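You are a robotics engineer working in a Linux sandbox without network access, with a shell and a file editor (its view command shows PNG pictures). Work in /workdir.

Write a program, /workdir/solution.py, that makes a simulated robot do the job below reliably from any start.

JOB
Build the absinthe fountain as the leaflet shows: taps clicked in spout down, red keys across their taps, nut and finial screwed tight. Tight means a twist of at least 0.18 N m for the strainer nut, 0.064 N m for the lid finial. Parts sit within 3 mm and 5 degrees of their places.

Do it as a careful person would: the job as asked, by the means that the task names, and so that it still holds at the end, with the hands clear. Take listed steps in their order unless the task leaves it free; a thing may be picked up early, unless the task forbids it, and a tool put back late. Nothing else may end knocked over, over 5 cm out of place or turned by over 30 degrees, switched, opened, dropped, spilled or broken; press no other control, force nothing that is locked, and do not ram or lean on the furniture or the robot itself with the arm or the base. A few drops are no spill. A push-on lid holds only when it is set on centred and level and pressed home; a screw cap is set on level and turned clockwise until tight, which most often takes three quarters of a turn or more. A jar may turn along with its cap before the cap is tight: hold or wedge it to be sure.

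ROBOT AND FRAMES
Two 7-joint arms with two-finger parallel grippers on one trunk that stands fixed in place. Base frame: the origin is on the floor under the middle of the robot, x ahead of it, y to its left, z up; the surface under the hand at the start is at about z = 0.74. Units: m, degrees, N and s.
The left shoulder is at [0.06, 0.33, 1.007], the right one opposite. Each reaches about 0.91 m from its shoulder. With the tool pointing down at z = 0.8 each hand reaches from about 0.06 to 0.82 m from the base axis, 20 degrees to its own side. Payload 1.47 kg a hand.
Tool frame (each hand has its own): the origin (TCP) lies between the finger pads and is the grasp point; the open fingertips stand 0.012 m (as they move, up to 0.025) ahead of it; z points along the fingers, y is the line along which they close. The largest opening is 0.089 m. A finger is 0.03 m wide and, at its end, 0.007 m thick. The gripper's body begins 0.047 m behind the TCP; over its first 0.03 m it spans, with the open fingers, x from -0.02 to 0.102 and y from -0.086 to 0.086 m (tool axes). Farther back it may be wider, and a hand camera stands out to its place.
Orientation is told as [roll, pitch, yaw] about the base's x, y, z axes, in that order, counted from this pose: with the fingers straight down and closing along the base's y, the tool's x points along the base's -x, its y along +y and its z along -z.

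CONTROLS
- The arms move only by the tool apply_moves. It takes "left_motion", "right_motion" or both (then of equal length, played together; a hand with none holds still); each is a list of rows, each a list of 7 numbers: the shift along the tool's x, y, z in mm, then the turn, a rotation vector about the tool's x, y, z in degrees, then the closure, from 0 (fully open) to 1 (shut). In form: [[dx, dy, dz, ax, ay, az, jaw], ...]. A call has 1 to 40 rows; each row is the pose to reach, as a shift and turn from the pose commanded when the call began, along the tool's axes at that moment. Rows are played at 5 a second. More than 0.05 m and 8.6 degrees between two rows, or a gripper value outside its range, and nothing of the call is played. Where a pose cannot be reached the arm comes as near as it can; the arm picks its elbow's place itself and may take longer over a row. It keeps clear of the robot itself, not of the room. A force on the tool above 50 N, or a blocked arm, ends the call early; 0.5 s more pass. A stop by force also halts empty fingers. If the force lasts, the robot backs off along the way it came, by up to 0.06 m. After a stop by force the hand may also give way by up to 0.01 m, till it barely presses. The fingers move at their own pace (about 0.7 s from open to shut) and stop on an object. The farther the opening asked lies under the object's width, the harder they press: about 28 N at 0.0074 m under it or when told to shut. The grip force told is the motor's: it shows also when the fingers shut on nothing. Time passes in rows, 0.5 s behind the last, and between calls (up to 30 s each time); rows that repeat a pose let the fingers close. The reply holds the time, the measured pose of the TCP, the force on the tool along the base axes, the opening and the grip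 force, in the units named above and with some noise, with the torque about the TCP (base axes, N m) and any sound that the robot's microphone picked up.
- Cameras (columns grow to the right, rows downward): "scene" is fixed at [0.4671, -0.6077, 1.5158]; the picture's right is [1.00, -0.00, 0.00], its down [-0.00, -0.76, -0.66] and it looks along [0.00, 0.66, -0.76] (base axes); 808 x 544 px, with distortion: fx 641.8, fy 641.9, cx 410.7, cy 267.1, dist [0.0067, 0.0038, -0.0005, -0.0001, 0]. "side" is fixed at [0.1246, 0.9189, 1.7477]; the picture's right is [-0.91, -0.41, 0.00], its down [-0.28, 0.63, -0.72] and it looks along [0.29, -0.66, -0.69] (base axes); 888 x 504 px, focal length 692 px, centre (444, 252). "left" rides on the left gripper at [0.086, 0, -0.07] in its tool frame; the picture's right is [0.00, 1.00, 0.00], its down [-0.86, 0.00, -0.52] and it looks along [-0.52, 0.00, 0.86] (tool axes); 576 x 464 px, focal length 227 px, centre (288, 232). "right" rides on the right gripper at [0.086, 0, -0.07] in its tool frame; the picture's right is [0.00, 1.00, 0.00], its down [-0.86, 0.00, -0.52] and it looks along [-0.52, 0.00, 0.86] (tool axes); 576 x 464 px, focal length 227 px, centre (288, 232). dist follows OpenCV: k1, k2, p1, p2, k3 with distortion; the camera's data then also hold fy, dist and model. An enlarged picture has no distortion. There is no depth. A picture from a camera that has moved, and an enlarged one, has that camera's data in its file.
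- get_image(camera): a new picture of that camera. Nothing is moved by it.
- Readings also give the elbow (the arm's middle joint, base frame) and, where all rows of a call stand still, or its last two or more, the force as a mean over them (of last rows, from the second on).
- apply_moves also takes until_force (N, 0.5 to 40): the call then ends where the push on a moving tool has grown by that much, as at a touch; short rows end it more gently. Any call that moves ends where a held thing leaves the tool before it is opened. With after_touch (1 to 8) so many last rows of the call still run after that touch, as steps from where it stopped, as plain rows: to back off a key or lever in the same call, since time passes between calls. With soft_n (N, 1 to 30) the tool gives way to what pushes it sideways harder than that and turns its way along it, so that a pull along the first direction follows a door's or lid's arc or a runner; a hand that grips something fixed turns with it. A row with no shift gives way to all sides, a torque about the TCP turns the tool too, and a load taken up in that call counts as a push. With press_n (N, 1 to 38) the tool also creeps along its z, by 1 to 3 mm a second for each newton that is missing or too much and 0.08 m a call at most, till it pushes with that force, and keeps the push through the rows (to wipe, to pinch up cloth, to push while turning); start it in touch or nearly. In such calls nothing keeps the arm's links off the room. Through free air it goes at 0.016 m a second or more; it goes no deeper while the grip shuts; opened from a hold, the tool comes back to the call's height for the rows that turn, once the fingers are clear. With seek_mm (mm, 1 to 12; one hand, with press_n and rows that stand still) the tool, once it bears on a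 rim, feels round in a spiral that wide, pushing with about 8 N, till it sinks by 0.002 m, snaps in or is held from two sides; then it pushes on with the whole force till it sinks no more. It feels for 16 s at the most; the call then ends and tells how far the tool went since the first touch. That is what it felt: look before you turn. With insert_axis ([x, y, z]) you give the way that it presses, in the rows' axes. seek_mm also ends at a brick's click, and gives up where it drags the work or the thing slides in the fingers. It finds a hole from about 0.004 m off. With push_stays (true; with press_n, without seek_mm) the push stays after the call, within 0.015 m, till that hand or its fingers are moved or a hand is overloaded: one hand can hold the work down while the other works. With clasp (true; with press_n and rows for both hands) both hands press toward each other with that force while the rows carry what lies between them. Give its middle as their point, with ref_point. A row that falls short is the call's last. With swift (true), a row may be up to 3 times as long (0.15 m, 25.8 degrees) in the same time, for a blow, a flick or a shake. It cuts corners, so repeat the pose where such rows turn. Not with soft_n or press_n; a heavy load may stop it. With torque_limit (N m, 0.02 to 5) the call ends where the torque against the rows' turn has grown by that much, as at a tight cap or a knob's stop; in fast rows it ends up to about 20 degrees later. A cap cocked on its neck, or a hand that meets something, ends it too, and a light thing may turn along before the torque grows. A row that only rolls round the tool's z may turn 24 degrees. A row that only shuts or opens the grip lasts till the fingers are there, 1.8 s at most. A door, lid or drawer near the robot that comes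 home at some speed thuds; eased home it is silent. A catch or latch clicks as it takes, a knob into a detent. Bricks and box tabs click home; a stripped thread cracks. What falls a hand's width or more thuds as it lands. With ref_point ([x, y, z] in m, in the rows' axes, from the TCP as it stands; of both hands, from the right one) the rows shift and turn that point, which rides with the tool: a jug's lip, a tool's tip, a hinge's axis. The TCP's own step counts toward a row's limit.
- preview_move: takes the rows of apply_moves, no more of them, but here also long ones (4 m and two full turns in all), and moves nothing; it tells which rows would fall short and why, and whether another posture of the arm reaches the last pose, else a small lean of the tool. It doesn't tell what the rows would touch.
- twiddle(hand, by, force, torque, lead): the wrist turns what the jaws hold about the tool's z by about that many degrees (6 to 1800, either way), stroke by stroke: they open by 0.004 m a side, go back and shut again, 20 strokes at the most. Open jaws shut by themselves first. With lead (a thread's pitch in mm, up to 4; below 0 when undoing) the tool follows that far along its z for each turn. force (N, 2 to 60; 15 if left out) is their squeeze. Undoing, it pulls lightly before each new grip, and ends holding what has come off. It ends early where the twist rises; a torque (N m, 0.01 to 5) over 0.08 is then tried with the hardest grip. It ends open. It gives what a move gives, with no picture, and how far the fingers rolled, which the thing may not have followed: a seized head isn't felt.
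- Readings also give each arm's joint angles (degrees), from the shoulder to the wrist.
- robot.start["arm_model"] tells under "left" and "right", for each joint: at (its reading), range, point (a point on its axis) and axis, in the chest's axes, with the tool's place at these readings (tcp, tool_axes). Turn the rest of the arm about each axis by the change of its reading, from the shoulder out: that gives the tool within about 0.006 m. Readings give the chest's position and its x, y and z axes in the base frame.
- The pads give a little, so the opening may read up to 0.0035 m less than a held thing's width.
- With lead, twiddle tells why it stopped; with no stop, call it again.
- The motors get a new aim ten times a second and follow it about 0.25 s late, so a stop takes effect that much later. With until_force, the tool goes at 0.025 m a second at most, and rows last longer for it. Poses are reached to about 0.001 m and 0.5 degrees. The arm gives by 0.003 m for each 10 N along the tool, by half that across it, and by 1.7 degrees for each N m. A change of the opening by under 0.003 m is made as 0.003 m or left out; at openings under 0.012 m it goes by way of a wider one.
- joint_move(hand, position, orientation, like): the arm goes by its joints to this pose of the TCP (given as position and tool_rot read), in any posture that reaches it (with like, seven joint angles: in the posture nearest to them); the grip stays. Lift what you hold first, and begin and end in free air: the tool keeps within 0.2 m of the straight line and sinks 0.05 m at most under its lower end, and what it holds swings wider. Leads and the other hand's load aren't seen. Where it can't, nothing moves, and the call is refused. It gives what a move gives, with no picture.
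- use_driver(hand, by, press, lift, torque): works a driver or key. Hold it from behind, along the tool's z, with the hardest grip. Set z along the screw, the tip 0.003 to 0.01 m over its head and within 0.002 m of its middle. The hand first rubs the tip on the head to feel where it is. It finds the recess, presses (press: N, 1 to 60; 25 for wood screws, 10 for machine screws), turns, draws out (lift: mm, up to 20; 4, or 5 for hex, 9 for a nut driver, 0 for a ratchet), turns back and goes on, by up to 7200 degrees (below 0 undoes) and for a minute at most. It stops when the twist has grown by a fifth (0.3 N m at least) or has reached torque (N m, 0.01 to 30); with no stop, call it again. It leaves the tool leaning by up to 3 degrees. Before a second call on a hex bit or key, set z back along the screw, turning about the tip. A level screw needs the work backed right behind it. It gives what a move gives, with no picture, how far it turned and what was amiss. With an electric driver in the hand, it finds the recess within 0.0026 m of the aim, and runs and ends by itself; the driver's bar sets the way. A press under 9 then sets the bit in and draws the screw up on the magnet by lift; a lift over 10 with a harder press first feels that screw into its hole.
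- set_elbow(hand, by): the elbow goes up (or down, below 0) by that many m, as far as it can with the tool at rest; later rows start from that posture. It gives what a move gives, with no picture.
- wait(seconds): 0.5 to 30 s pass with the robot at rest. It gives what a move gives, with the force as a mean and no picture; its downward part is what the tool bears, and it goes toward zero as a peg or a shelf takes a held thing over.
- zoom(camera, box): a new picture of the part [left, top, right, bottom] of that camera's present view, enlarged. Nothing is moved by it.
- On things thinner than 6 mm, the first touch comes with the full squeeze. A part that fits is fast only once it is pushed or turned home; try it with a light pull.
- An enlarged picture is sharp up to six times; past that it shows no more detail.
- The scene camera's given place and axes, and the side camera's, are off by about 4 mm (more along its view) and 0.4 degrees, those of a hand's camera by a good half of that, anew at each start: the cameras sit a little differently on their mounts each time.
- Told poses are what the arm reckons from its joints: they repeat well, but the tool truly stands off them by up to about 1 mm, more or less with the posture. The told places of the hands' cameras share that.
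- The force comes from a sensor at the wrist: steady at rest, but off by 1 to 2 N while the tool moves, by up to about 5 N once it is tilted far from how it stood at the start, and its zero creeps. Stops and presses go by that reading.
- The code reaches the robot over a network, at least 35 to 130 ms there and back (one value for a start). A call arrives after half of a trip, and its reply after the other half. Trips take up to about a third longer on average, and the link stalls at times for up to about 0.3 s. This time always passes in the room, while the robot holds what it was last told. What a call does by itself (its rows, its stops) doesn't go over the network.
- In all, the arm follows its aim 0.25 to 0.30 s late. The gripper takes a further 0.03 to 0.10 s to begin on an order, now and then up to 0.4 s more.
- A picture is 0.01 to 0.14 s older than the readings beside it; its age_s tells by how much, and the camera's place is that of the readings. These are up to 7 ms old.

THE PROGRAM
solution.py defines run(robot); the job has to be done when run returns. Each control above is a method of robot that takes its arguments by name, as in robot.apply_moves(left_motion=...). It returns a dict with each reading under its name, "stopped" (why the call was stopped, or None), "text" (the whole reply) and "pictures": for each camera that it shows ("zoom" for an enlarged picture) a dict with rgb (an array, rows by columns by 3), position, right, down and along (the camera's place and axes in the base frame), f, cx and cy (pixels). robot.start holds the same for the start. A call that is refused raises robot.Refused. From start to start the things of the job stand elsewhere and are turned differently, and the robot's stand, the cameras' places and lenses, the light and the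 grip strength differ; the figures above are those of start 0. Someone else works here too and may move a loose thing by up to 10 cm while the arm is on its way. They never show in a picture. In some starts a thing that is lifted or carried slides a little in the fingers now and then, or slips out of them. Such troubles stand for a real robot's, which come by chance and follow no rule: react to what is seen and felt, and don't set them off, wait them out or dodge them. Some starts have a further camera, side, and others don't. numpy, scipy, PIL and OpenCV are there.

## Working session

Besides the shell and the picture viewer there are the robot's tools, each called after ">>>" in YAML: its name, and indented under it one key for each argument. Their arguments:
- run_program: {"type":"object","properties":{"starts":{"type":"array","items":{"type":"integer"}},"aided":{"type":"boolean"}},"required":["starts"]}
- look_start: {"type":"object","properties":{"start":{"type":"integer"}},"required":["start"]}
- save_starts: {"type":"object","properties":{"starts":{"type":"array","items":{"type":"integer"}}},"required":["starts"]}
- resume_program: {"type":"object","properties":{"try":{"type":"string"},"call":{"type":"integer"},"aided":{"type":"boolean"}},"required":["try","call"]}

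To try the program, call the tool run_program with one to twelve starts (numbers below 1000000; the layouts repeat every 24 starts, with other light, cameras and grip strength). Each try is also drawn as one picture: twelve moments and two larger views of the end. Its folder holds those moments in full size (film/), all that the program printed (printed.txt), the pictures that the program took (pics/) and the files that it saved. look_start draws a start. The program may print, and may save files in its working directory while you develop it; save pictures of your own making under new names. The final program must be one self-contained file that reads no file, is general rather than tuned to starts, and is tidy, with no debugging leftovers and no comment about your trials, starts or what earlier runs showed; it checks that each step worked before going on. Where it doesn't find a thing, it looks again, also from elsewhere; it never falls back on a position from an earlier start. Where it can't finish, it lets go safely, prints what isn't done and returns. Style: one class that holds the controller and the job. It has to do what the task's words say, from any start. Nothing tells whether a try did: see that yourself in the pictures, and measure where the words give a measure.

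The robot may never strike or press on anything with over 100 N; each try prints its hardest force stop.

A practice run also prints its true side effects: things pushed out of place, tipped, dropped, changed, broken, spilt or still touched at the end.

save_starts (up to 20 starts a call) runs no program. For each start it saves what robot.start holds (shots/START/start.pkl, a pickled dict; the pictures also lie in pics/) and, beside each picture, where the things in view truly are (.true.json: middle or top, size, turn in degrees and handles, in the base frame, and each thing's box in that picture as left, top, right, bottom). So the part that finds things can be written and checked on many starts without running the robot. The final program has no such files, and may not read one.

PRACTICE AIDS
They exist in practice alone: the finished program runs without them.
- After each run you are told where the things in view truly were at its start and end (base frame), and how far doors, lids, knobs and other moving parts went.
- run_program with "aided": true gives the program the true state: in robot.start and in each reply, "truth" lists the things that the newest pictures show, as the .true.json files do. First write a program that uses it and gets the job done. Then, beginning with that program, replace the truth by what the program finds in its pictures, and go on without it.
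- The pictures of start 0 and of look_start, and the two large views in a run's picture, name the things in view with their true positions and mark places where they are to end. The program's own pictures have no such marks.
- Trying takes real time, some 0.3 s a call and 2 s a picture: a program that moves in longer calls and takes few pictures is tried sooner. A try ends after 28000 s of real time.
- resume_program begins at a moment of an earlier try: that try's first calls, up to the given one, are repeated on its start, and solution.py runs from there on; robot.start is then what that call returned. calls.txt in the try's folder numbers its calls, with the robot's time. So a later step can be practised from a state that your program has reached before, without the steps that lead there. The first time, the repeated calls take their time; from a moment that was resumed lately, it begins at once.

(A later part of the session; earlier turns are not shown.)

```bash
cd /workdir; cat src/a_geometry.py src/b_robot.py src/c_parts.py
```

```text
"""Builds the absinthe fountain with two arms, guided by the hand cameras and the wrist forces."""
from collections import Counter
from contextlib import contextmanager
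from functools import lru_cache
from itertools import product
from types import SimpleNamespace as Record

import cv2
import numpy as np
from scipy import ndimage
from scipy.optimize import linear_sum_assignment
from scipy.sparse.csgraph import dijkstra
from scipy.spatial import cKDTree
from scipy.spatial.transform import Rotation

MM = 0.001
X, Y, Z = np.eye(3)
TABLE = 0.74


# ---------------------------------------------------------------- poses

def rot(axis, degrees):
    """Rotation matrices about the x (0), y (1) or z (2) axis."""
    a = np.radians(degrees)
    m = np.zeros(np.shape(a) + (3, 3))
    i, j = (axis + 1) % 3, (axis + 2) % 3
    m[..., axis, axis] = 1
    m[..., i, i] = m[..., j, j] = np.cos(a)
    m[..., j, i] = np.sin(a)
    m[..., i, j] = -np.sin(a)
    return m


def pose(position=(0, 0, 0), rotation=np.eye(3)):
    position, rotation = np.asarray(position, float), np.asarray(rotation, float)
    m = np.zeros(np.broadcast_shapes(position.shape[:-1], rotation.shape[:-2]) + (4, 4))
    m[..., :3, :3], m[..., :3, 3], m[..., 3, 3] = rotation, position, 1
    return m


def shift(x=0.0, y=0.0, z=0.0):
    """A shift given in millimetres."""
    return pose(np.stack(np.broadcast_arrays(x, y, z), -1) * MM)


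def turn(axis, degrees):
    return pose(rotation=rot(axis, degrees))


def apply(frame, points):
    return np.asarray(points) @ frame[:3, :3].T + frame[:3, 3]


def unit(vectors):
    return vectors / (np.linalg.norm(vectors, axis=-1, keepdims=True) + 1e-12)


def wrap(degrees):
    return (degrees + 180.0) % 360.0 - 180.0


def heading(vector):
    return np.degrees(np.arctan2(vector[..., 1], vector[..., 0]))


def angle(a, b):
    return np.degrees(np.arccos(np.clip((unit(a) * unit(b)).sum(-1), -1, 1)))


def difference(a, b):
    """Shift (m) and rotation vector (degrees) that lead from pose a to pose b, in a's axes."""
    d = np.linalg.inv(a) @ b
    return d[:3, 3], Rotation.from_matrix(d[:3, :3]).as_rotvec(degrees=True)


def about(point, degrees):
    """A turn about the vertical through a point."""
    return pose(point) @ turn(2, degrees) @ pose(-point)


def swung(tool, centre, start, end, step):
    """Poses of a tool as it swings about the vertical through the centre, from one angle to another."""
    return list(about(centre, np.linspace(start, end, int(abs(end - start) / step) + 2)[1:]) @ tool)


def between(a, b, step, swing):
    """Poses along the straight way from a to b, at most step (m) and swing (degrees) apart."""
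    d, r = difference(a, b)
    n = max(1, int(np.ceil(max(np.linalg.norm(d) / step, np.linalg.norm(r) / swing) - 1e-6)))
    t = np.arange(1, n + 1)[:, None] / n
    return a @ pose(d * t, Rotation.from_rotvec(r * t, degrees=True).as_matrix())


# ---------------------------------------------------------------- solids: boxes and cone frustums

# "joins" holds the slope of the surface that goes on smoothly at either end, or SHARP where there is an edge.
SOLID = np.dtype([("frame", float, (4, 4)), ("size", float, 3), ("round", bool), ("joins", float, 2), ("colour", "U6")])
SHARP = np.inf


def box(colour, x, y, z):
    """A box between the given limits (mm); a flat one is an outline drawn on a face."""
    limits = np.array([x, y, z], float) * MM
    return np.array([(pose(limits.mean(1)), np.ptp(limits, axis=1) / 2, False, SHARP, colour)], SOLID)


def lathe(colour, *profile):
    """A body of revolution from its (radius, height) profile in mm; gentle bends are not edges."""
    profile = np.array(profile, float) * MM
    steps = np.diff(profile, axis=0)
    slopes = steps[:, 0] / (steps[:, 1] + 1e-12)
    sharp = angle(steps[1:], steps[:-1]) > 30
    joins = np.stack([np.r_[SHARP, np.where(sharp, SHARP, slopes[:-1])], np.r_[np.where(sharp, SHARP, slopes[1:]), SHARP]], 1)
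    return np.array([(pose(Z * (a[1] + b[1]) / 2), (a[0], b[0], (b[1] - a[1]) / 2), True, joins[i], colour)
                     for i, (a, b) in enumerate(zip(profile, profile[1:])) if b[1] > a[1]], SOLID)


def rod(colour, radius, low, high):
    return lathe(colour, (radius, low), (radius, high))


def ring(radius, height):
    """A circle drawn on a face."""
    return np.array([(shift(z=height), (radius * MM, radius * MM, 0), True, (SHARP, 0), "")], SOLID)


def moved(frame, solids):
    solids = solids.copy()
    solids["frame"] = frame @ solids["frame"]
    return solids


def join(*solids):
    return np.concatenate(solids)


NOTHING = np.zeros(0, SOLID)


def opaque(solids):
    return solids[solids["colour"] != "glass"]


def half_sizes(solids):
    """Half the extent of each solid along its own axes."""
    size = solids["size"].copy()
    size[solids["round"], :2] = size[solids["round"], :2].max(1, keepdims=True)
    return size


def lowest(solids):
    """The height of each solid's lowest point."""
    x, y, z = (np.abs(solids["frame"][:, 2, :3]) * half_sizes(solids)).T
    return solids["frame"][:, 2, 3] - np.where(solids["round"], np.hypot(x, y), x + y) - z


def local(solids, points):
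    """The points in each solid's own frame: (solids, points, 3)."""
    return (points[None] - solids["frame"][:, None, :3, 3]) @ solids["frame"][:, :3, :3]


def distance(solids, points):
    """Distance of each point from each solid, below zero inside: (solids, points)."""
    x, y, z = np.moveaxis(local(solids, points), -1, 0)
    a, b, h = solids["size"].T[:, :, None]
    slope = (b - a) / (2 * h + 1e-9)
    radial = (np.hypot(x, y) - (a + b) / 2 - slope * np.clip(z, -h, h)) / np.hypot(1, slope * (np.abs(z) < h))
    u, v = np.abs(x) - a, np.abs(y) - b
    flat = np.where((u > 0) & (v > 0), np.hypot(u, v), np.maximum(u, v))
    u, v = np.where(solids["round"][:, None], radial, flat), np.abs(z) - h
    return np.where((u > 0) & (v > 0), np.hypot(u, v), np.maximum(u, v))


def hidden(solids, eye, points, grow):
    """Which points the solids, grown by that much, hide from the eye."""
    solids = solids[(solids["size"] + grow > 0).all(1) & (solids["size"] > 0).all(1)]
    start = local(solids, points)
    ray = local(solids, eye[None]) - start + 1e-12
    size = solids["size"][:, None] + grow
    limit = np.where(solids["round"][:, None, None] & [True, True, False], 1.0, size)
    low, high = (-limit - start) / ray, (limit - start) / ray
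    enter = np.maximum(np.minimum(low, high).max(-1), 0)
    leave = np.minimum(np.maximum(low, high).min(-1), 1)
    slope = (size[..., 1] - size[..., 0]) / (2 * size[..., 2])
    radius, widening = size[..., :2].mean(-1) + slope * start[..., 2], slope * ray[..., 2]
    a = (ray[..., :2] ** 2).sum(-1) - widening ** 2
    b = (ray[..., :2] * start[..., :2]).sum(-1) - radius * widening
    c = (start[..., :2] ** 2).sum(-1) - radius ** 2
    t = np.stack([enter, leave, np.clip(-b / (np.abs(a) + 1e-12), enter, leave)])
    within = (a * t * t + 2 * b * t + c).min(0) < 0
    return ((enter < leave) & (within | ~solids["round"][:, None])).any(0)


def spaced(length, spacing, least=1):
    """Fractions that divide a length evenly."""
    n = max(least, int(np.ceil(length / spacing)))
    return (np.arange(n) + 0.5) / n


def circle(radius, height, spacing):
    a = 2 * np.pi * spaced(2 * np.pi * radius, spacing, 8)
    return np.stack([radius * np.cos(a), radius * np.sin(a), np.full(len(a), height)], 1)


def surface(solids, spacing=5 * MM):
    """Points on the solids; glass is open at its ends."""
    points = []
    for frame, size, is_round, _, colour in solids[(solids["size"] > 0).all(1)]:
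        a, b, h = size
        if is_round:
            levels = np.linspace(0, 1, int(np.hypot(2 * h, b - a) / spacing) + 2)
            rings = [(a + (b - a) * t, h * (2 * t - 1)) for t in levels]
            rings += [(r, h) for r in np.arange(spacing / 2, b - spacing / 2, spacing) if colour != "glass"]
            own = np.vstack([circle(r, z, spacing) for r, z in rings])
        else:
            axes = [np.linspace(-s, s, int(2 * s / spacing) + 2) for s in size]
            own = np.stack(np.meshgrid(*axes), -1).reshape(-1, 3)
            own = own[(np.abs(own) > size - 1e-9).any(1)]
        points.append(apply(frame, own))
    return np.vstack(points)


def edges(solids, eye, spacing):
    """Points and tangents along the creases and outlines that the solids show to the eye."""
    points, tangents = [np.zeros((0, 3))], [np.zeros((0, 3))]
    for (frame, size, is_round, joins, _), seen in zip(solids, local(solids, eye[None])[:, 0]):
        a, b, h = size
        lines, curves = [], []
        if is_round:
            slope = (b - a) / (2 * h + 1e-12)
            for radius, z, beyond in zip((a, b), (-h, h), joins):
                p = circle(radius, z, spacing)
                outward, upward = p[:, :2] @ seen[:2] / radius - radius, seen[2] - z
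                if beyond != SHARP:
                    p = p[((outward > slope * upward) != (outward > beyond * upward)) & (z > 0)]
                curves.append((p, unit(np.cross(Z, p))))
            graze = (a + slope * (seen[2] + h)) / (np.hypot(*seen[:2]) + 1e-9) if h else 1
            for side in (-1, 1) if abs(graze) < 1 else ():
                out = rot(2, heading(seen) + side * np.degrees(np.arccos(graze)))[:, 0]
                lines.append((out * a - Z * h, out * b + Z * h))
        else:
            corners = np.unique(np.array(list(product((-1, 1), repeat=3))) * size, axis=0)
            lines = [(p, q) for i, p in enumerate(corners) for q in corners[:i] if (p != q).sum() == 1]
        for p, q in lines:
            t = spaced(np.linalg.norm(q - p), spacing)[:, None]
            curves.append((p + (q - p) * t, np.tile(unit(q - p), (len(t), 1))))
        points += [apply(frame, p) for p, _ in curves]
        tangents += [t @ frame[:3, :3].T for _, t in curves]
    points, tangents = np.vstack(points), np.vstack(tangents)
    shown = ~hidden(opaque(solids), eye, points, -0.1 * MM)
    return points[shown], tangents[shown]


# ---------------------------------------------------------------- the robot's body

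HANDS = ("left", "right")
OTHER = {"left": "right", "right": "left"}
SIDE = {"left": 1.0, "right": -1.0}
SHOULDER = {hand: np.array([0.06, 0.33 * SIDE[hand], 1.007]) for hand in HANDS}
UPPER_ARM = np.array([0.0525, 0.0, 0.293])
FOREARM = np.array([-0.0775, 0.0, 0.3425])
WRIST = np.array([-0.076, 0.0, 0.2468])
JOINT_LOW = np.array([-165.0, -105, -165, 38, -165, -80, -168])
JOINT_HIGH = np.array([165.0, 105, 165, 170, 165, 155, 168])
DOWN = np.diag([-1.0, 1.0, -1.0])
FULL_OPENING = 88.7
CAMERA = pose((0.086, 0, -0.07), rot(1, -31.1) @ rot(2, 90))
BALL = np.vstack([circle(np.cos(a), np.sin(a), 0.35) for a in np.linspace(-1.4, 1.4, 9)])
PEDESTALS = np.vstack([SHOULDER[hand] - Z * drop + 0.08 * BALL for hand in HANDS for drop in np.arange(0, 0.3, 0.05)])


def mirror(hand):
    return np.array([-SIDE[hand], 1] * 3 + [-SIDE[hand]])


def forward(hand, joints):
    """Tool pose, elbow and wrist of an arm."""
    q = np.asarray(joints, float) * mirror(hand)
    r = rot(2, q[..., 0]) @ rot(1, q[..., 1]) @ rot(2, q[..., 2])
    elbow = SHOULDER[hand] + r @ UPPER_ARM
    r = r @ rot(1, q[..., 3])
    wrist = elbow + r @ FOREARM
    r = r @ rot(2, q[..., 4]) @ rot(1, q[..., 5])
    return pose(wrist + r @ WRIST, r @ rot(2, q[..., 6] + 180)), elbow, wrist


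def inverse(hand, tools):
    """Postures that reach the tool poses, two for each value tried for the last joint: (strain, joints)."""
    q7 = np.arange(-165.0, 165.1, 7.5)
    d = np.einsum("nji,nj->ni", tools[:, :3, :3], tools[:, :3, 3] - SHOULDER[hand])
    d6 = np.einsum("kij,nj->nki", rot(2, q7 + 180), d) - WRIST
    a, b = np.linalg.norm(UPPER_ARM), np.linalg.norm(FOREARM)
    bend = ((d6 ** 2).sum(-1) - a * a - b * b) / (2 * a * b)
    n, k = np.nonzero(np.abs(bend) < 1)
    d6 = d6[n, k]
    q4 = np.degrees(np.arccos(bend[n, k]) + np.arctan2(*UPPER_ARM[::2]) - np.arctan2(*FOREARM[::2]))
    d4 = rot(1, -q4) @ UPPER_ARM + FOREARM
    ratio = d4[:, 2] / np.hypot(d6[:, 0], d6[:, 2])
    keep = np.tile(np.nonzero(np.abs(ratio) < 1)[0], 2)
    sign = np.repeat([1.0, -1.0], len(keep) // 2)
    strain, joints = np.full((len(tools), 2 * len(q7)), np.inf), np.zeros((len(tools), 2 * len(q7), 7))
    n, slot, q7, q4, d4, d6 = n[keep], 2 * k[keep] + (sign < 0), q7[k[keep]], q4[keep], d4[keep], d6[keep]
    q6 = wrap(np.degrees(sign * np.arccos(ratio[keep]) - np.arctan2(d6[:, 0], d6[:, 2])))
    q5 = wrap(180 - heading(np.einsum("nij,nj->ni", rot(1, q6), d6)))
    r = tools[n, :3, :3] @ rot(2, -q7 - 180) @ rot(1, -q6) @ rot(2, -q5) @ rot(1, -q4)
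    q1 = heading(r[:, :, 2])
    q2 = np.degrees(np.arccos(np.clip(r[:, 2, 2], -1, 1)))
    q3 = np.degrees(np.arctan2(r[:, 2, 1], -r[:, 2, 0]))
    back = np.abs(q3) > 90
    q = np.stack([wrap(q1 + 180 * back), np.where(back, -q2, q2), wrap(q3 + 180 * back), q4, q5, q6, q7], 1)
    spare = np.minimum(q - JOINT_LOW, JOINT_HIGH - q)
    effort = 3 * (0.3 - (r @ UPPER_ARM)[:, 2]) + np.abs(q5) / 150 + np.abs(q[:, 2]) / 300
    effort += (np.maximum(30 - spare, 0) ** 2).sum(1) / 900
    strain[n, slot], joints[n, slot] = np.where((spare > 0).all(1), effort, np.inf), q * mirror(hand)
    return strain, joints


def follow(hand, ways):
    """The easiest posture for each way, which is a few tool poses near each other: (strain, joints at each pose)."""
    strain, joints = inverse(hand, ways.reshape(-1, 4, 4))
    strain, joints = strain.reshape(*ways.shape[:2], -1).max(1), joints.reshape(*ways.shape[:2], -1, 7)
    strain[np.ptp(joints[..., 4:], axis=1).max(-1) > 40] = np.inf
    best, each = strain.argmin(1), np.arange(len(ways))
    return strain[each, best], joints[each, :, best]


def arm_balls(tool, elbow, wrist):
    """Centres and radii of balls that cover the forearm and the wrist."""
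    t = np.linspace(0, 1, 8)[:, None]
    flange = apply(tool, (0, 0, -0.247))
    centres = np.vstack([elbow + (wrist - elbow) * t, (wrist + flange) / 2])
    return centres, np.r_[np.linspace(0.095, 0.07, 8), 0.065]


def fingertip(opening):
    """How far the fingertips stand ahead of the TCP (mm)."""
    return np.sqrt(54.7 ** 2 - (opening / 2 - 9) ** 2) - 29.6


def link(a, b, width, depth):
    """A bar of the finger linkage from (y, z) to (y, z)."""
    span = np.subtract(b, a)
    frame = shift(0, *a) @ turn(0, heading(span))
    return moved(frame, box("black", (-depth, depth), (-width, np.linalg.norm(span) + width), (-width, width)))


def pads(opening):
    y, tip = opening / 2, fingertip(opening)
    pad = join(box("black", (-15, 15), (y, y + 2), (tip - 37, tip - 1)),
               box("black", (-16, 16), (y + 2, y + 7), (tip - 38, tip)))
    return join(pad, moved(turn(2, 180), pad))


@lru_cache(None)
def gripper(opening):
    """The hand's solids in the tool frame: first the pads, then the fingers, then the rest."""
    y, tip = opening / 2, fingertip(opening)
    pivot = (y + 11, tip - 46)
    finger = join(box("black", (-9, 9), (y + 7, y + 15), (tip - 46, tip - 9)),
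                  link(pivot, (20, -75.6), 6.5, 15), link(pivot, (y + 40, tip - 70), 7, 8),
                  link((y + 40, tip - 70), (35, -90), 7, 7))
    return join(pads(opening), finger, moved(turn(2, 180), finger),
                box("white", (-27, 27), (-53, 53), (-80, -47)), box("white", (-39, 39), (-53, 53), (-155, -80)),
                rod("white", 45, -260, -155), box("black", (-56, -29), (-20, 20), (-116, -79)),
                moved(CAMERA, join(box("black", (-14, 14), (-14, 14), (-27, -2)))),
                moved(shift(37, 0, -120) @ turn(1, 57), box("black", (-5, 5), (-8, 8), (0, 60))))


@lru_cache(None)
def hand_skin(opening):
    return surface(gripper(opening), 6 * MM)


def upper_arm(hand, joints):
    """Points on an arm between shoulder and elbow."""
    return (np.linspace(SHOULDER[hand], forward(hand, joints)[1], 6)[:, None] + 0.09 * BALL).reshape(-1, 3)


def arm_skin(hand, joints, opening):
    """Points on an arm and its hand."""
    tool, elbow, wrist = forward(hand, joints)
    centres, radii = arm_balls(tool, elbow, wrist)
    return np.vstack([apply(tool, hand_skin(opening)), (centres[:, None] + radii[:, None, None] * BALL).reshape(-1, 3)])


# ---------------------------------------------------------------- the things on the table (mm, upright, origin at the bottom)

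def elbow_pipe():
    """The tap's spout: out of the valve, round a bend and down."""
    knots = np.array([(-9, 0), (-18, 0), (-22.2, -0.8), (-25.7, -3.2), (-28, -6.7), (-28.9, -10.8), (-30.1, -18.9)], float)
    pieces = join(*[moved(shift(a[0], 0, a[1]) @ turn(1, heading((b - a)[::-1])), rod("steel", 3, 0, np.linalg.norm(b - a)))
                    for a, b in zip(knots, knots[1:])])
    pieces["joins"] = 0
    pieces["joins"][-1, 1] = SHARP
    return pieces


SHAPES = {
    "foot": join(lathe("steel", (66.5, 0), (67, 6), (39.5, 21), (19, 34), (19, 40)), rod("steel", 9, 40, 139),
                 box("steel", (-6, 6), (-6, 6), (139, 158)), rod("steel", 3.7, 158, 192.3)),
    "sleeve": join(rod("green", 15.8, 0, 100), *[ring(r, z) for r in (9.5, 10.7) for z in (0, 100)]),
    "hub": join(box("brass", (-26.7, 26.7), (-26.7, 26.7), (0.3, 25.7)), rod("brass", 22, 25.7, 29.8), ring(5, 29.8),
                box("", (-6.6, 6.6), (-6.6, 6.6), (0.1, 0.1)),
                *[moved(turn(2, a), box("", (26.9, 26.9), (-5.6, 5.6), (8.4, 17.6))) for a in (0, 90, 180, 270)]),
    "tap": join(rod("steel", 9.5, -9, 11), ring(5.7, 11), rod("steel", 4.3, -18.7, -9), elbow_pipe(),
                moved(turn(1, 90), join(rod("steel", 4.5, 8, 39), rod("steel", 9, 39, 43))),
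                box("steel", (43, 56), (-4.7, 4.7), (-4, 4))),
    "key": join(lathe("brass", (2.8, 0), (3.9, 2.5), (3.9, 15)), rod("brass", 7.4, 15, 18),
                box("red", (-11.3, 11.3), (-2.8, 2.8), (18, 31.6))),
    "seal": join(rod("black", 21, 0, 8), ring(4.7, 8), ring(4.7, 0)),
    "bowl": join(lathe("glass", (27.3, 0), (40.2, 9), (48, 17.2), (51.3, 25), (52, 31), (52, 85)), ring(49, 85)),
    "nut": join(rod("brass", 11, 0, 52), rod("brass", 12.8, 52, 68), ring(4.9, 0)),
    "lid": join(lathe("steel", (48, 0), (48, 6), (54, 6), (54, 9), (40, 18), (24, 23.2), (11, 26), (11, 39)),
                rod("steel", 2.7, 39, 50.5)),
    "finial": join(lathe("brass", (11.5, 0), (11.5, 18), (9.7, 23), (6.5, 28), (3.8, 31), (0.7, 33)), ring(4.3, 0)),
    "tap holder": box("black", (-30, 30), (-105, 105), (0, 16)),
    "key holder": box("black", (-20, 20), (-105, 105), (0, 16)),
}

# A key's wing is rounded: a box with these corners, and a rim of this width all round.
WING_CORE, WING_RIM = np.array(list(product((-9.7, 9.7), (-0.6, 0.6), (19.9, 30.1)))) * MM, 2.4 * MM

SKINS = {kind: surface(solids, (2 if kind in ("tap", "key") else 3) * MM) for kind, solids in SHAPES.items()}

# How each kind may stand or lie, the usual way first: its turn from upright, and its height (mm) in a holder or on the seal.
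UPRIGHT = np.eye(4)
RESTS = {
    "foot": [(UPRIGHT, 0)],
    "bowl": [(UPRIGHT, 0)],
    "lid": [(UPRIGHT, 0)],
    "sleeve": [(UPRIGHT, 0), (turn(1, 90), 0)],
    "hub": [(UPRIGHT, 0), (turn(1, 90), 0)],
    "nut": [(turn(1, 88), 0), (UPRIGHT, 0), (turn(1, 180), 0)],
    "key": [(UPRIGHT, 0), (UPRIGHT, 6), (turn(0, 104), 0), (turn(0, 104), 8)],
    "finial": [(turn(1, 100), 0), (UPRIGHT, 0)],
    "tap holder": [(UPRIGHT, 0)],
    "key holder": [(UPRIGHT, 0)],
    "seal": [(UPRIGHT, 0)],
    "tap": [(turn(0, 90), 0), (turn(0, -90), 0)],
}
COUNT = {"tap": 4, "key": 4}
TAP_SLOTS = shift(-17.5, np.array([-78, -26, 26, 78]), 25)

# The moves that leave a kind looking and fitting the same.
ROUND = turn(2, np.arange(0, 360, 15))
SYMMETRY = {
    "sleeve": np.concatenate([ROUND, shift(z=100) @ turn(0, 180) @ ROUND]),
    "seal": np.concatenate([ROUND, shift(z=8) @ turn(0, 180) @ ROUND]),
    "hub": ROUND[::6], "key": ROUND[::12], "tap": ROUND[:1],
    "foot": ROUND, "bowl": ROUND, "nut": ROUND, "lid": ROUND, "finial": ROUND,
}

# Where the pads may close on each kind: a frame whose y is the closing line, the width there,
# and how far past that point the fingertips should reach (mm).
PINCHES = {
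    "foot": [(shift(z=184), 7.4, 12), (shift(z=62), 18, 15)],
    "sleeve": [(shift(z=82), 31.6, 17)],
    "hub": [(shift(z=14), 54, 12)],
    "tap": [(shift(-25, 0, -3) @ turn(2, a), 6, 9) for a in (0, 180)]
    + [(shift(10, 0, -3.85) @ turn(0, 90) @ turn(2, a), 29.7, 8) for a in (0, 180)],
    "key": [(shift(z=26), 5.6, 6), (shift(z=25) @ turn(2, 90), 22.6, 8)],
    "seal": [(shift(z=6.5), 42, 5)],
    "bowl": [(shift(0, 49.3, 76) @ turn(2, a), 5.5, 15) for a in (0, 180)],
    "nut": [(shift(z=60), 25.6, 12), (shift(z=20), 22, 10)],
    "lid": [(shift(z=33), 22, 6)],
    "finial": [(shift(z=11), 23, 9)],
}
# Less sure pinches, for a thing that can't be reached otherwise.
AWKWARD_PINCHES = {
    "hub": [(shift(z=14) @ turn(2, 45), 75, 12)],
    "key": [(shift(z=z) @ turn(2, sense * a), width, 8) for z, a, width in ((19, 22, 14.8), (25, 60, 22.4)) for sense in (-1, 1)],
    "nut": [(shift(z=34) @ turn(0, a), 68, 10) for a in (-90, 90)],
    "finial": [(shift(z=16.5) @ turn(1, -10) @ turn(0, a), 33.5, 9) for a in (-90, 90)],
}


def resting(kind, rest):
    """The pose of a kind that rests with its middle over the origin."""
    turned, height = rest
    points = apply(turned, SKINS[kind])
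    low, high = points.min(0), points.max(0)
    return pose((-(low[0] + high[0]) / 2, -(low[1] + high[1]) / 2, height * MM - low[2])) @ turned


def make_thing(kind, at):
    """A thing is built once it is on the fountain, and done once it has been seen to sit there as it should."""
    return Record(kind=kind, pose=at, built=False, done=False, score=0.0, rivals=[], turned=0.0)


def solids_of(*things):
    return join(NOTHING, *[moved(thing.pose, SHAPES[thing.kind]) for thing in things])


def skin_of(*things):
    return np.vstack([np.zeros((0, 3))] + [apply(thing.pose, SKINS[thing.kind]) for thing in things])


# ---------------------------------------------------------------- the leaflet

# The parts in their order: what each sits on and where, how far out it is lined up, and from how much higher it comes (mm).
LEAFLET = {
    "sleeve": ("foot", [shift(z=40)], 159, 25),
    "hub": ("foot", [shift(z=140)], 59, 25),
    "tap": ("hub", turn(2, [0, 90, 180, 270]) @ shift(70.5, 0, 13) @ turn(2, 180), 18, 35),
    "key": ("tap", [shift(z=-4) @ turn(2, 90)], 20, 25),
    "seal": ("foot", [shift(z=170)], 29, 25),
    "bowl": ("foot", [shift(z=178)], 21, 25),
    "nut": ("foot", [shift(z=183)], 16, 75),
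    "lid": ("bowl", [shift(z=79)], 12, 25),
    "finial": ("lid", [shift(z=39)], 17, 25),
}
# How far a spout stands from the stem (mm), and how far the hub can turn on the stem's square (degrees).
SPOUT_REACH, HUB_PLAY = 100, 11
# For the screwed parts: the pitch (mm), the turns down to the seat, the twist that counts as tight (N m), how far past
# the seat the stroke that gets there may go on unchecked, how far each further pull goes (degrees), and how hard
# the hand bears down at the end (N).
THREADS = {"nut": Record(pitch=1.1, turns=6, tight=0.18, rush=42, pull=15, push=0),
           "finial": Record(pitch=1.0, turns=3, tight=0.064, rush=0, pull=8, push=15)}


def seats_for(kind, built):
    """The free seats that the built things offer to a kind."""
    name, mates, hover, rise = LEAFLET[kind]
    seats = [Record(parent=parent, mate=mate, hover=hover, rise=rise, outward=-mate[:3, 0] if kind == "tap" else Z)
             for parent in built if parent.kind == name for mate in mates]
    return [seat for seat in seats
            if all(np.linalg.norm((thing.pose - place_of(seat))[:3, 3]) > 0.02 for thing in built if thing.kind == kind)]


def outward(seat):
    return seat.parent.pose[:3, :3] @ seat.outward


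def place_of(seat, out=0.0):
    """The pose of a thing that is so many mm out from its seat."""
    return pose(outward(seat) * out * MM) @ seat.parent.pose @ seat.mate


def leads(seat):
    """Moves from a seat to places along the way to it."""
    out = outward(seat) * seat.hover * MM
    return [pose(out * t) for t in np.linspace(0, 1, int(seat.hover / 45) + 2)[1:]] + [pose(out + Z * seat.rise * MM)]
```

```bash
cd /workdir; cat src/f_builder.py src/g_looking.py
```

```text
# ---------------------------------------------------------------- the controller and the job

class Setback(Exception):
    """Something went wrong that calls for a fresh look and another try."""


class Refusal(Setback):
    """The robot has refused a call."""


# Besides setbacks, what odd pictures or readings can bring about in the sums.
MISHAPS = (Setback, ValueError, IndexError, ArithmeticError, cv2.error)


class FountainBuilder:
    def __init__(self, robot):
        self.robot, self.reading = robot, robot.start
        self.random = np.random.default_rng(0)
        self.lenses = {hand: robot.start["pictures"][hand] for hand in HANDS}
        self.cameras = {}
        self.grips = {hand: None for hand in HANDS}
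        self.held = {hand: None for hand in HANDS}
        self.jaws = {hand: FULL_OPENING for hand in HANDS}
        self.aim = {hand: self.tool(hand) for hand in HANDS}
        self.things = []
        self.area = np.array(WORKSPACE)
        self.clutter = cells(WORKSPACE, 15 * MM, TABLE + 0.2).reshape(-1, 3)
        self.snaps = 0
        self.doubt = 0.0
        self.surveyed = False
        self.drawn_nearer = False
        self.square = None

    # ------------------------------------------------------------ readings

    def tool(self, hand):
        turned = Rotation.from_euler("xyz", self.reading[hand + "_tool_rot"], degrees=True).as_matrix()
        return pose(self.reading[hand + "_position"], turned @ DOWN)

    def joints(self, hand):
        return np.array(self.reading[hand + "_joint angles"], float)

    def opening(self, hand):
        return min(round(self.reading[hand + "_grip_width"] / MM), FULL_OPENING)

    def force(self, hand):
        return np.array(self.reading[hand + "_ft_force"])

    def twist(self, hand, thing):
        """The torque on a hand about the axis of an upright thing."""
        return self.reading[hand + "_moment"][2] + np.cross((self.tool(hand) - thing.pose)[:3, 3], self.force(hand))[2]

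    def mean_twist(self, hand, thing):
        twists = []
        for _ in range(3):
            self.rest()
            twists.append(self.twist(hand, thing))
        return np.mean(twists)

    def command(self, control, **arguments):
        """Calls a control, keeps its readings and notices what has left a hand. Tells whether it was stopped."""
        try:
            self.reading = getattr(self.robot, control)(**arguments)
        except self.robot.Refused as refusal:
            raise Refusal(f"{control} was refused: {refusal}") from refusal
        stopped = self.reading["stopped"] or ""
        self.snaps += "snap" in self.reading["text"]
        for hand, hold in self.held.items():
            if hold:
                hold.thing.pose = self.tool(hand) @ hold.offset
                if self.opening(hand) < 2 or ("left the tool" in stopped and hand in stopped):
                    self.held[hand] = None
                    raise Setback(f"the {hold.thing.kind} slipped out of the {hand} hand")
        return bool(stopped)

    def rest(self, seconds=0.5):
        self.command("wait", seconds=seconds)

    def report(self, text):
        print(f"{self.reading['clock']:.0f} s: {text}")

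    def all(self, kind):
        return [thing for thing in self.things if thing.kind == kind]

    def loose(self, kind):
        return [thing for thing in self.all(kind) if not thing.built]

    def fountain(self):
        return [thing for thing in self.things if thing.built]

    @property
    def foot(self):
        return self.all("foot")[0]

    # ------------------------------------------------------------ moving

    def play(self, ways, **options):
        """Plays rows for one hand or both, given as tool poses or as (tool pose, opening). Tells whether it was stopped."""
        motions = {}
        for hand, rows in ways.items():
            motion = motions[hand + "_motion"] = []
            for row in rows:
                tool, self.jaws[hand] = row if isinstance(row, tuple) else (row, self.jaws[hand])
                d, r = difference(self.aim[hand], tool)
                motion.append([*(d / MM).tolist(), *r.tolist(), float(np.clip(1 - self.jaws[hand] / FULL_OPENING, 0, 1))])
            self.aim[hand] = tool
        stopped = True
        try:
            stopped = self.command("apply_moves", **motions, **options)
        finally:
            if stopped or "press_n" in options:
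                self.aim.update({hand: self.tool(hand) for hand in ways})
        return stopped

    def move(self, hand, goal, step=15 * MM, swing=5.0, **options):
        """Moves the tool straight to the goal, with the grip as it is. Tells whether it stopped short."""
        tools = between(self.aim[hand], goal, step, swing)
        if any(self.play({hand: tools[first:first + 40]}, **options) for first in range(0, len(tools), 40)):
            return True
        d, r = difference(self.tool(hand), goal)
        if np.linalg.norm(d) < 4 * MM and np.linalg.norm(r) < 3:
            return False
        self.aim[hand] = self.tool(hand)
        return True

    def relax(self, *hands):
        """Takes the aim of these hands back to where they really are, so that they stop pushing."""
        self.play({hand: [pose((self.tool(hand) - self.aim[hand])[:3, 3] * t) @ self.aim[hand] for t in (0.3, 0.6, 1)] for hand in hands})

    def set_jaws(self, hand, opening):
        if opening:
            self.held[hand] = None
        self.play({hand: [(self.aim[hand], opening)] * 2})

    def world(self, hand, *without, extra=()):
        """The points that this hand has to keep off."""
        without += (self.held[hand] and self.held[hand].thing,)
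        things = [thing for thing in self.things if not any(thing is other for other in without)]
        other = OTHER[hand]
        robot = [PEDESTALS, upper_arm(other, self.joints(other)), arm_skin(other, self.joints(other), self.opening(other))]
        return cKDTree(np.vstack([self.clutter, skin_of(*things), *robot, *extra]))

    def load(self, hand):
        """The hand's solids and those of what it holds, in the tool frame."""
        hold = self.held[hand]
        return join(gripper(self.opening(hand)), moved(hold.offset, SHAPES[hold.thing.kind]) if hold else NOTHING)

    def pass_to(self, hand, goal):
        """Turns the joints evenly to a posture. Tells whether the robot went along."""
        start = self.joints(hand)
        count = int(np.ceil((np.abs(goal - start) / (35, 35, 50, 45, 60, 60, 120)).max() - 0.005))
        for q in np.linspace(start, goal, count + 1)[1:]:
            tool = forward(hand, q)[0]
            turned = Rotation.from_matrix(tool[:3, :3] @ DOWN).as_euler("xyz", degrees=True)
            stopped = True
            try:
                stopped = self.command("joint_move", hand=hand, position=tool[:3, 3].tolist(), orientation=turned.tolist(), like=q.tolist())
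            except Refusal:
                return False
            finally:
                self.aim[hand] = self.tool(hand) if stopped else tool
            if stopped:
                raise Setback(f"the {hand} arm was stopped on its way")
        return True

    def find_way(self, hand, joints):
        """Takes the arm to a posture, round everything that is known. Tells whether it got there."""
        solids, world = self.load(hand), self.world(hand)
        for spread in (0, 12, 25, 40):
            way = route(hand, self.joints(hand), joints, solids, world, self.random, spread)
            if way and all(self.pass_to(hand, goal) for goal in way):
                return True
        return False

    def travel(self, hand, joints):
        if not self.find_way(hand, joints):
            raise Setback(f"no way for the {hand} arm")

    def park(self, hand):
        out_of_the_way = pose((0.36, 0.48 * SIDE[hand], 1.12), rot(2, 180 + 20 * SIDE[hand]) @ rot(1, 10) @ DOWN)
        self.travel(hand, follow(hand, out_of_the_way[None, None])[1][0, 0])

    def approach(self, stance):
        """Takes an empty hand to where it stands back from its grip, with the jaws wide enough to see past."""
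        roomy = room(stance.hand, stance.joints[2], gripper(50), self.world(stance.hand)) > 5 * MM
        self.set_jaws(stance.hand, max(opening_for(stance.grip), 50 * roomy))
        self.travel(stance.hand, stance.joints[2])

    def reach_round(self, hand, tool, grip):
        """Brings the open pads to the tool pose."""
        self.move(hand, tool @ shift(z=-BACK_OFF + 5))
        self.set_jaws(hand, opening_for(grip))
        self.grips[hand] = grip
        stopped = self.move(hand, tool @ shift(z=-8), step=5 * MM, until_force=6)
        stopped = stopped or self.move(hand, tool, step=2 * MM, until_force=6)
        if stopped and np.linalg.norm(difference(self.tool(hand), tool)[0]) > 2 * MM:
            raise Setback(f"the {hand} hand met something before it could grip")

    def close_on(self, hand, tool, grip):
        self.reach_round(hand, tool, grip)
        self.set_jaws(hand, 0)
        self.check_grip(hand)

    def shaky(self, hand):
        """Whether the held thing has slid far from where it was gripped."""
        return np.linalg.norm((self.held[hand].offset @ self.grips[hand].tool)[:3, 3]) > 12 * MM

    def check_grip(self, hand):
        width = self.grips[hand].width
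        if not -4 < self.opening(hand) - width < 3:
            raise Setback(f"the {hand} hand closed to {self.opening(hand)} mm instead of {width}")

    def release(self, hand):
        """Lets go and backs off along the fingers, unless the hand is free already."""
        grip, self.grips[hand] = self.grips[hand], None
        if grip:
            self.set_jaws(hand, opening_for(grip))
            if self.play({hand: between(self.aim[hand], self.aim[hand] @ shift(z=-BACK_OFF), 8 * MM, 5)}):
                raise Setback(f"the {hand} hand was caught as it drew back")

    # ------------------------------------------------------------ looking

    def picture(self, hand, points=None):
        """A view from a hand's camera: all that it sees, or enlarged on the points."""
        self.rest()
        lens = self.lenses[hand]
        size = np.array(lens["rgb"].shape[1::-1], float)
        camera = self.tool(hand) @ self.cameras.get(hand, CAMERA)
        centre, half = size / 2, size / 2
        if points is not None:
            seen = apply(np.linalg.inv(camera), points)
            pixels = seen[:, :2] / np.maximum(seen[:, 2:], 0.02) * lens["f"] + (lens["cx"], lens["cy"])
            half = half * np.clip(((np.ptp(pixels, axis=0) + 24) / size).max(), 1 / 6, 1)
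            centre = np.clip((pixels.min(0) + pixels.max(0)) / 2, half, size - half)
        frame = np.clip(np.r_[centre - half, centre + half], 0, np.r_[size, size])
        picture = self.robot.zoom(camera=hand, box=frame.tolist())["pictures"]["zoom"]
        other = OTHER[hand]
        hands = join(moved(self.tool(hand), gripper(self.opening(hand))[:14]), moved(self.tool(other), gripper(self.opening(other))))
        view = make_view(picture, camera, hands)
        view.hands = hands
        return view

    def screens(self, others, seen):
        """The solids of the other things that may hide those to be seen. Only what lies in the bowl is looked at through it."""
        solids = solids_of(*others)
        return opaque(solids) if any(thing and thing.kind in ("bowl", "nut") for thing in seen) else solids

    def measure(self, views, things, bodies):
        """Fits the bodies of these things to the views, in which the other things may hide them."""
        others = self.screens([thing for thing in self.things if not any(thing is own for own in things)], things)
        for view in views:
            view.blockers = join(view.hands, others)
        wider = [Record(**{**vars(body), "freedom": 3 * body.freedom}) for body in bodies]
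        fit(views, bodies, 1.5 * MM)
        if min(body.quality for body in bodies) < 0.5:
            fit(views, wider, 1.5 * MM)
            if sum(wide.quality - body.quality for wide, body in zip(wider, bodies)) > 0.08:
                for body, wide in zip(bodies, wider):
                    vars(body).update(vars(wide))

    def calibrate(self, hand):
        """Finds where the camera sits on the hand, from how it sees the open pads."""
        tool, skin = self.tool(hand), surface(pads(FULL_OPENING))
        views = [self.picture(hand, apply(tool, skin[skin[:, 1] * side > 0])) for side in (-1, 1)]
        for view in views:
            view.camera, view.eye, view.blockers = CAMERA, CAMERA[:3, 3], NOTHING
        body = make_body(pads(FULL_OPENING), np.eye(4), 2.5, 0)
        fit(views, [body], 0)
        self.cameras[hand] = np.linalg.inv(body.pose) @ CAMERA if body.quality > 0.45 else CAMERA

    def aim_camera(self, hand, centre, directions, costs, distances, world):
        """Takes the camera to the best place from which it sees the centre from one of the directions."""
        spans, rolls, tips = np.array(list(product(distances, np.arange(0, 360, 30), (0, 20)))).T
        solids = gripper(FULL_OPENING)
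        here = self.joints(hand)

        def from_direction(i):
            d = directions[i]
            facing = pose(centre, rot(2, heading(d)) @ rot(1, angle(d, Z) + 180))
            tools = facing @ shift(z=-spans / MM) @ turn(2, rolls) @ turn(0, -tips) @ np.linalg.inv(CAMERA)
            strain, joints = follow(hand, tools[:, None])
            strain += costs[i] + 6 * (spans - min(distances)) + tips / 100 + np.abs(joints[:, 0] - here).sum(1) / 1000

            def check(k):
                roomy = room(hand, joints[k, 0], solids, world) > 0.9 * AMPLE
                return Record(cost=strain[k], joints=joints[k, 0], direction=d) if roomy else None

            return cheapest(strain, check, 12)

        for _ in range(3):
            best = cheapest(costs + 0.3, from_direction)
            if not best:
                break
            if self.find_way(hand, best.joints):
                if self.jaws[hand] < FULL_OPENING:
                    self.set_jaws(hand, FULL_OPENING)
                return
            costs = costs + 3 * (angle(directions, best.direction) < 35)
        raise Setback(f"the {hand} camera finds no place to look from")

    def watch(self, hand, marks, other_eye=None, extra=(), steep=False):
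        """Takes the camera to where it sees the marks (points, by thing) well, and from another side than the other eye."""
        centre = np.vstack([points for _, points in marks]).mean(0)
        directions = np.array([rot(2, a) @ rot(1, -e) @ X for a, e in product(range(0, 360, 20), (18, 30, 45, 60, 75))])
        costs = (8 * (1 - directions[:, 2]) if steep else 0.5 * np.abs(directions[:, 2] - 0.5)) + self.doubt * self.random.random(len(directions))
        if other_eye is not None:
            costs += 4 * (1 - np.sin(np.radians(angle(directions, other_eye - centre))))
        other = moved(self.tool(OTHER[hand]), gripper(self.opening(OTHER[hand])))
        for thing, points in marks:
            near = [t for t in self.things if t is not thing and np.linalg.norm(t.pose[:3, 3] - centre) < 0.3]
            blockers = join(other, self.screens(near, [seen for seen, _ in marks]))
            points = self.random.permutation(points)[:40]
            shown = np.array([1 - hidden(blockers, centre + 0.2 * d, points, MM).mean() for d in directions])
            costs += 4 * (1 - shown / (shown.max() + 1e-6))
        self.aim_camera(hand, centre, directions, costs, (0.19, 0.24, 0.3), self.world(hand, extra=extra))

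    def overlook(self, hand, spot):
        """A wide view of the table from above the spot."""
        directions = unit(np.array([Z] + list(Z + 0.3 * circle(1, 0, 1))))
        self.aim_camera(hand, np.r_[spot, TABLE], directions, 0.02 * angle(directions, Z), (0.36, 0.42, 0.48), self.world(hand))
        if hand not in self.cameras:
            self.calibrate(hand)
        view = self.picture(hand)
        view.shares, view.open = classify(view), uncovered(view, view.hands)
        return view

    def survey(self):
        """Looks the table over and finds all that isn't built in yet; looks from further places while something is missing."""
        known = self.fountain()
        views = []
        for attempt in range(3):
            for hand in HANDS:
                self.park(OTHER[hand])
                for spot in ((0.72, 0.22), (0.56, 0.03), (0.46, 0.25)):
                    jitter = self.random.uniform(-0.08, 0.08, 2) * (attempt > 0 or self.doubt > 0)
                    views.append(self.overlook(hand, np.multiply(spot, (1, SIDE[hand])) + jitter))
            self.area = table_top(views)
            self.things = known + recognise(views, self.area, known)
            if not self.things:
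                continue
            self.clutter = find_clutter(views, self.area, self.things)
            if all(len(self.all(kind)) == COUNT.get(kind, 1) for kind in SHAPES):
                break
        self.park(HANDS[-1])
        if not self.all("foot"):
            raise Setback("no foot was found")

    def relocate(self, thing, at):
        """Corrects a thing's pose, and that of everything built together with it."""
        change = at @ np.linalg.inv(thing.pose)
        for other in self.things:
            if other is thing or (thing.built and other.built):
                other.pose = change @ other.pose

    def ground(self):
        """Sets the fountain back on the table, from which a fit to the pictures may have shifted it."""
        self.relocate(self.foot, pose(Z * (TABLE - self.foot.pose[2, 3])) @ self.foot.pose)

    def confirm(self, hand, thing):
        """Takes a close look at a thing on the table before it is picked up."""
        view = self.picture(hand, skin_of(thing))
        bodies = [on_table(make_thing(thing.kind, at), 3, 8) for at in [thing.pose] + thing.rivals]
        for body in bodies:
            self.measure([view], [thing], [body])
        best = max(bodies, key=lambda body: body.seen * (body.quality - 0.3 + 0.04 * (body is bodies[0])))
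        if best.quality < 0.4:
            raise Setback(f"the {thing.kind} isn't where it was")
        turned = turned_key(view, best.pose) if thing.kind == "key" and angle(best.pose[:3, 2], Z) < 10 else None
        thing.pose, thing.rivals = best.pose if turned is None else turned, []
        return best is bodies[0]

    def standing(self, built, at, shifts, turns):
        """Built things, to be fitted as one with their foot at this pose."""
        return make_body(moved(np.linalg.inv(self.foot.pose), solids_of(*built)), at, shifts, (0, 0, turns), pivot=np.zeros(3))

    def carried(self, hand, sunk):
        """What a hand holds, to be fitted: it may have sunk (mm), slid and turned between the pads."""
        hold, axes = self.held[hand], self.tool(hand)[:3, :3]
        at = pose(axes @ (axes[2] * (1, 0, 1)) * -sunk * MM) @ hold.thing.pose
        return make_body(SHAPES[hold.thing.kind], at, (2.5, 0.6, 2.5), (1.5, 4, 2.5), axes,
                         apply(np.linalg.inv(at) @ self.tool(hand), (0, 0, 0.015)))

    def look_round(self, stance, marks, points, sides):
        """Views of the points from a hand's own camera, and from so many sides by the other hand, which stays out of its way."""
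        hand = stance.hand
        views = [self.picture(hand, points)]
        for side in range(sides):
            self.watch(OTHER[hand], marks, views[-1].eye if side == sides - 1 else None, swept(stance))
            views.append(self.picture(OTHER[hand], points))
        return views

    def look_closely(self, marks, points, steep=False):
        """Views of the points from two sides, one by each hand; the first may have to be from above."""
        first = HANDS[int(points[:, 1].mean() > self.foot.pose[1, 3] + 0.04) if steep else 0]
        self.watch(first, marks, steep=steep)
        self.watch(OTHER[first], marks, apply(self.tool(first), CAMERA[:3, 3]))
        return [self.picture(hand, points) for hand in (first, OTHER[first])]

    def read_foot(self):
        """Takes a close look at the top of the stem, to learn where the foot stands and how it is turned."""
        foot = self.foot
        foot.built = True
        top = skin_of(*self.fountain())
        top = top[np.abs(top[:, 2] - TABLE - 0.16) < 0.035]
        views = self.look_closely([(foot, top)], top)
        bodies = [self.standing(self.fountain(), foot.pose @ turn(2, yaw), (2, 2, 0.3), 6) for yaw in range(-30, 60, 15)]
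        for body in bodies:
            self.measure(views, self.fountain(), [body])
        best = max(bodies, key=lambda body: body.quality)
        if best.quality < 0.35:
            raise Setback("the stem isn't seen where it should be")
        self.relocate(foot, best.pose)
        self.ground()

    def read_hold(self, hand, views, parent=None, solids=None):
        """Learns how the thing lies between the pads and, from these solids of it, where its parent stands."""
        hold, fits = self.held[hand], []
        for sunk in (0, 13, 26):
            bodies = [make_body(solids, parent.pose, (1.5, 1.5, 0.6), (0, 0, 2), pivot=np.zeros(3))] if parent else []
            bodies.append(self.carried(hand, sunk))
            self.measure(views, [hold.thing, parent], bodies)
            fits.append(Record(bodies=bodies, cost=0.06 * (sunk > 0) - bodies[-1].quality))
            if bodies[-1].quality > 0.62:
                break
        bodies = min(fits, key=lambda found: found.cost).bodies
        if min(body.quality for body in bodies) < 0.35:
            raise Setback(f"the {hold.thing.kind} isn't seen in the hand as it should be")
        hold.offset, hold.thing.pose = np.linalg.inv(self.tool(hand)) @ bodies[-1].pose, bodies[-1].pose
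        if parent:
            self.relocate(parent, bodies[0].pose)

    def inspect(self, thing, stance=None):
        """Measures where a built thing sits; tells how far (mm) and by how much (degrees) it is out of its seat.

        With a stance, that hand looks from where it is.
        """
        key = thing.kind == "key"
        others = [other for other in self.fountain() if other is not thing and (not key or other.kind in ("sleeve", "hub", "tap"))]
        skin, rest = skin_of(thing), skin_of(*others)
        marks, points = [(thing, skin)], np.vstack([skin, rest[cKDTree(skin).query(rest)[0] < 35 * MM]])
        views = self.look_round(stance, marks, points, 1 + (self.doubt > 0)) if stance else self.look_closely(marks, points, key)
        at = turned_key(views[0], pose(thing.pose[:3, 3], place_of(thing.seat)[:3, :3])) if key else thing.pose
        fixed = self.standing(others, self.foot.pose, (1.5, 1.5, 0.5), 1)
        seated = make_body(SHAPES[thing.kind], thing.pose if at is None else at, 1.5, (0.5, 0.5, 0) if key else (1, 1, 3))
        self.measure(views, others + [thing], [fixed, seated])
        if at is None or min(fixed.quality, seated.quality) < 0.3:
            thing.built = fixed.quality < 0.3 or not (self.doubt or (at is None and seated.quality < 0.4))
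            raise Setback(f"the {thing.kind} isn't seen in its place")
        self.relocate(self.foot, fixed.pose)
        differences = [difference(place, seated.pose) for place in place_of(thing.seat) @ SYMMETRY[thing.kind]]
        thing.index = np.argmin([np.linalg.norm(r) for _, r in differences])
        thing.pose, (d, r) = seated.pose, differences[thing.index]
        self.ground()
        if len(differences) > 4:
            r = r[:2]
        return np.linalg.norm(d) / MM, np.linalg.norm(r)
```

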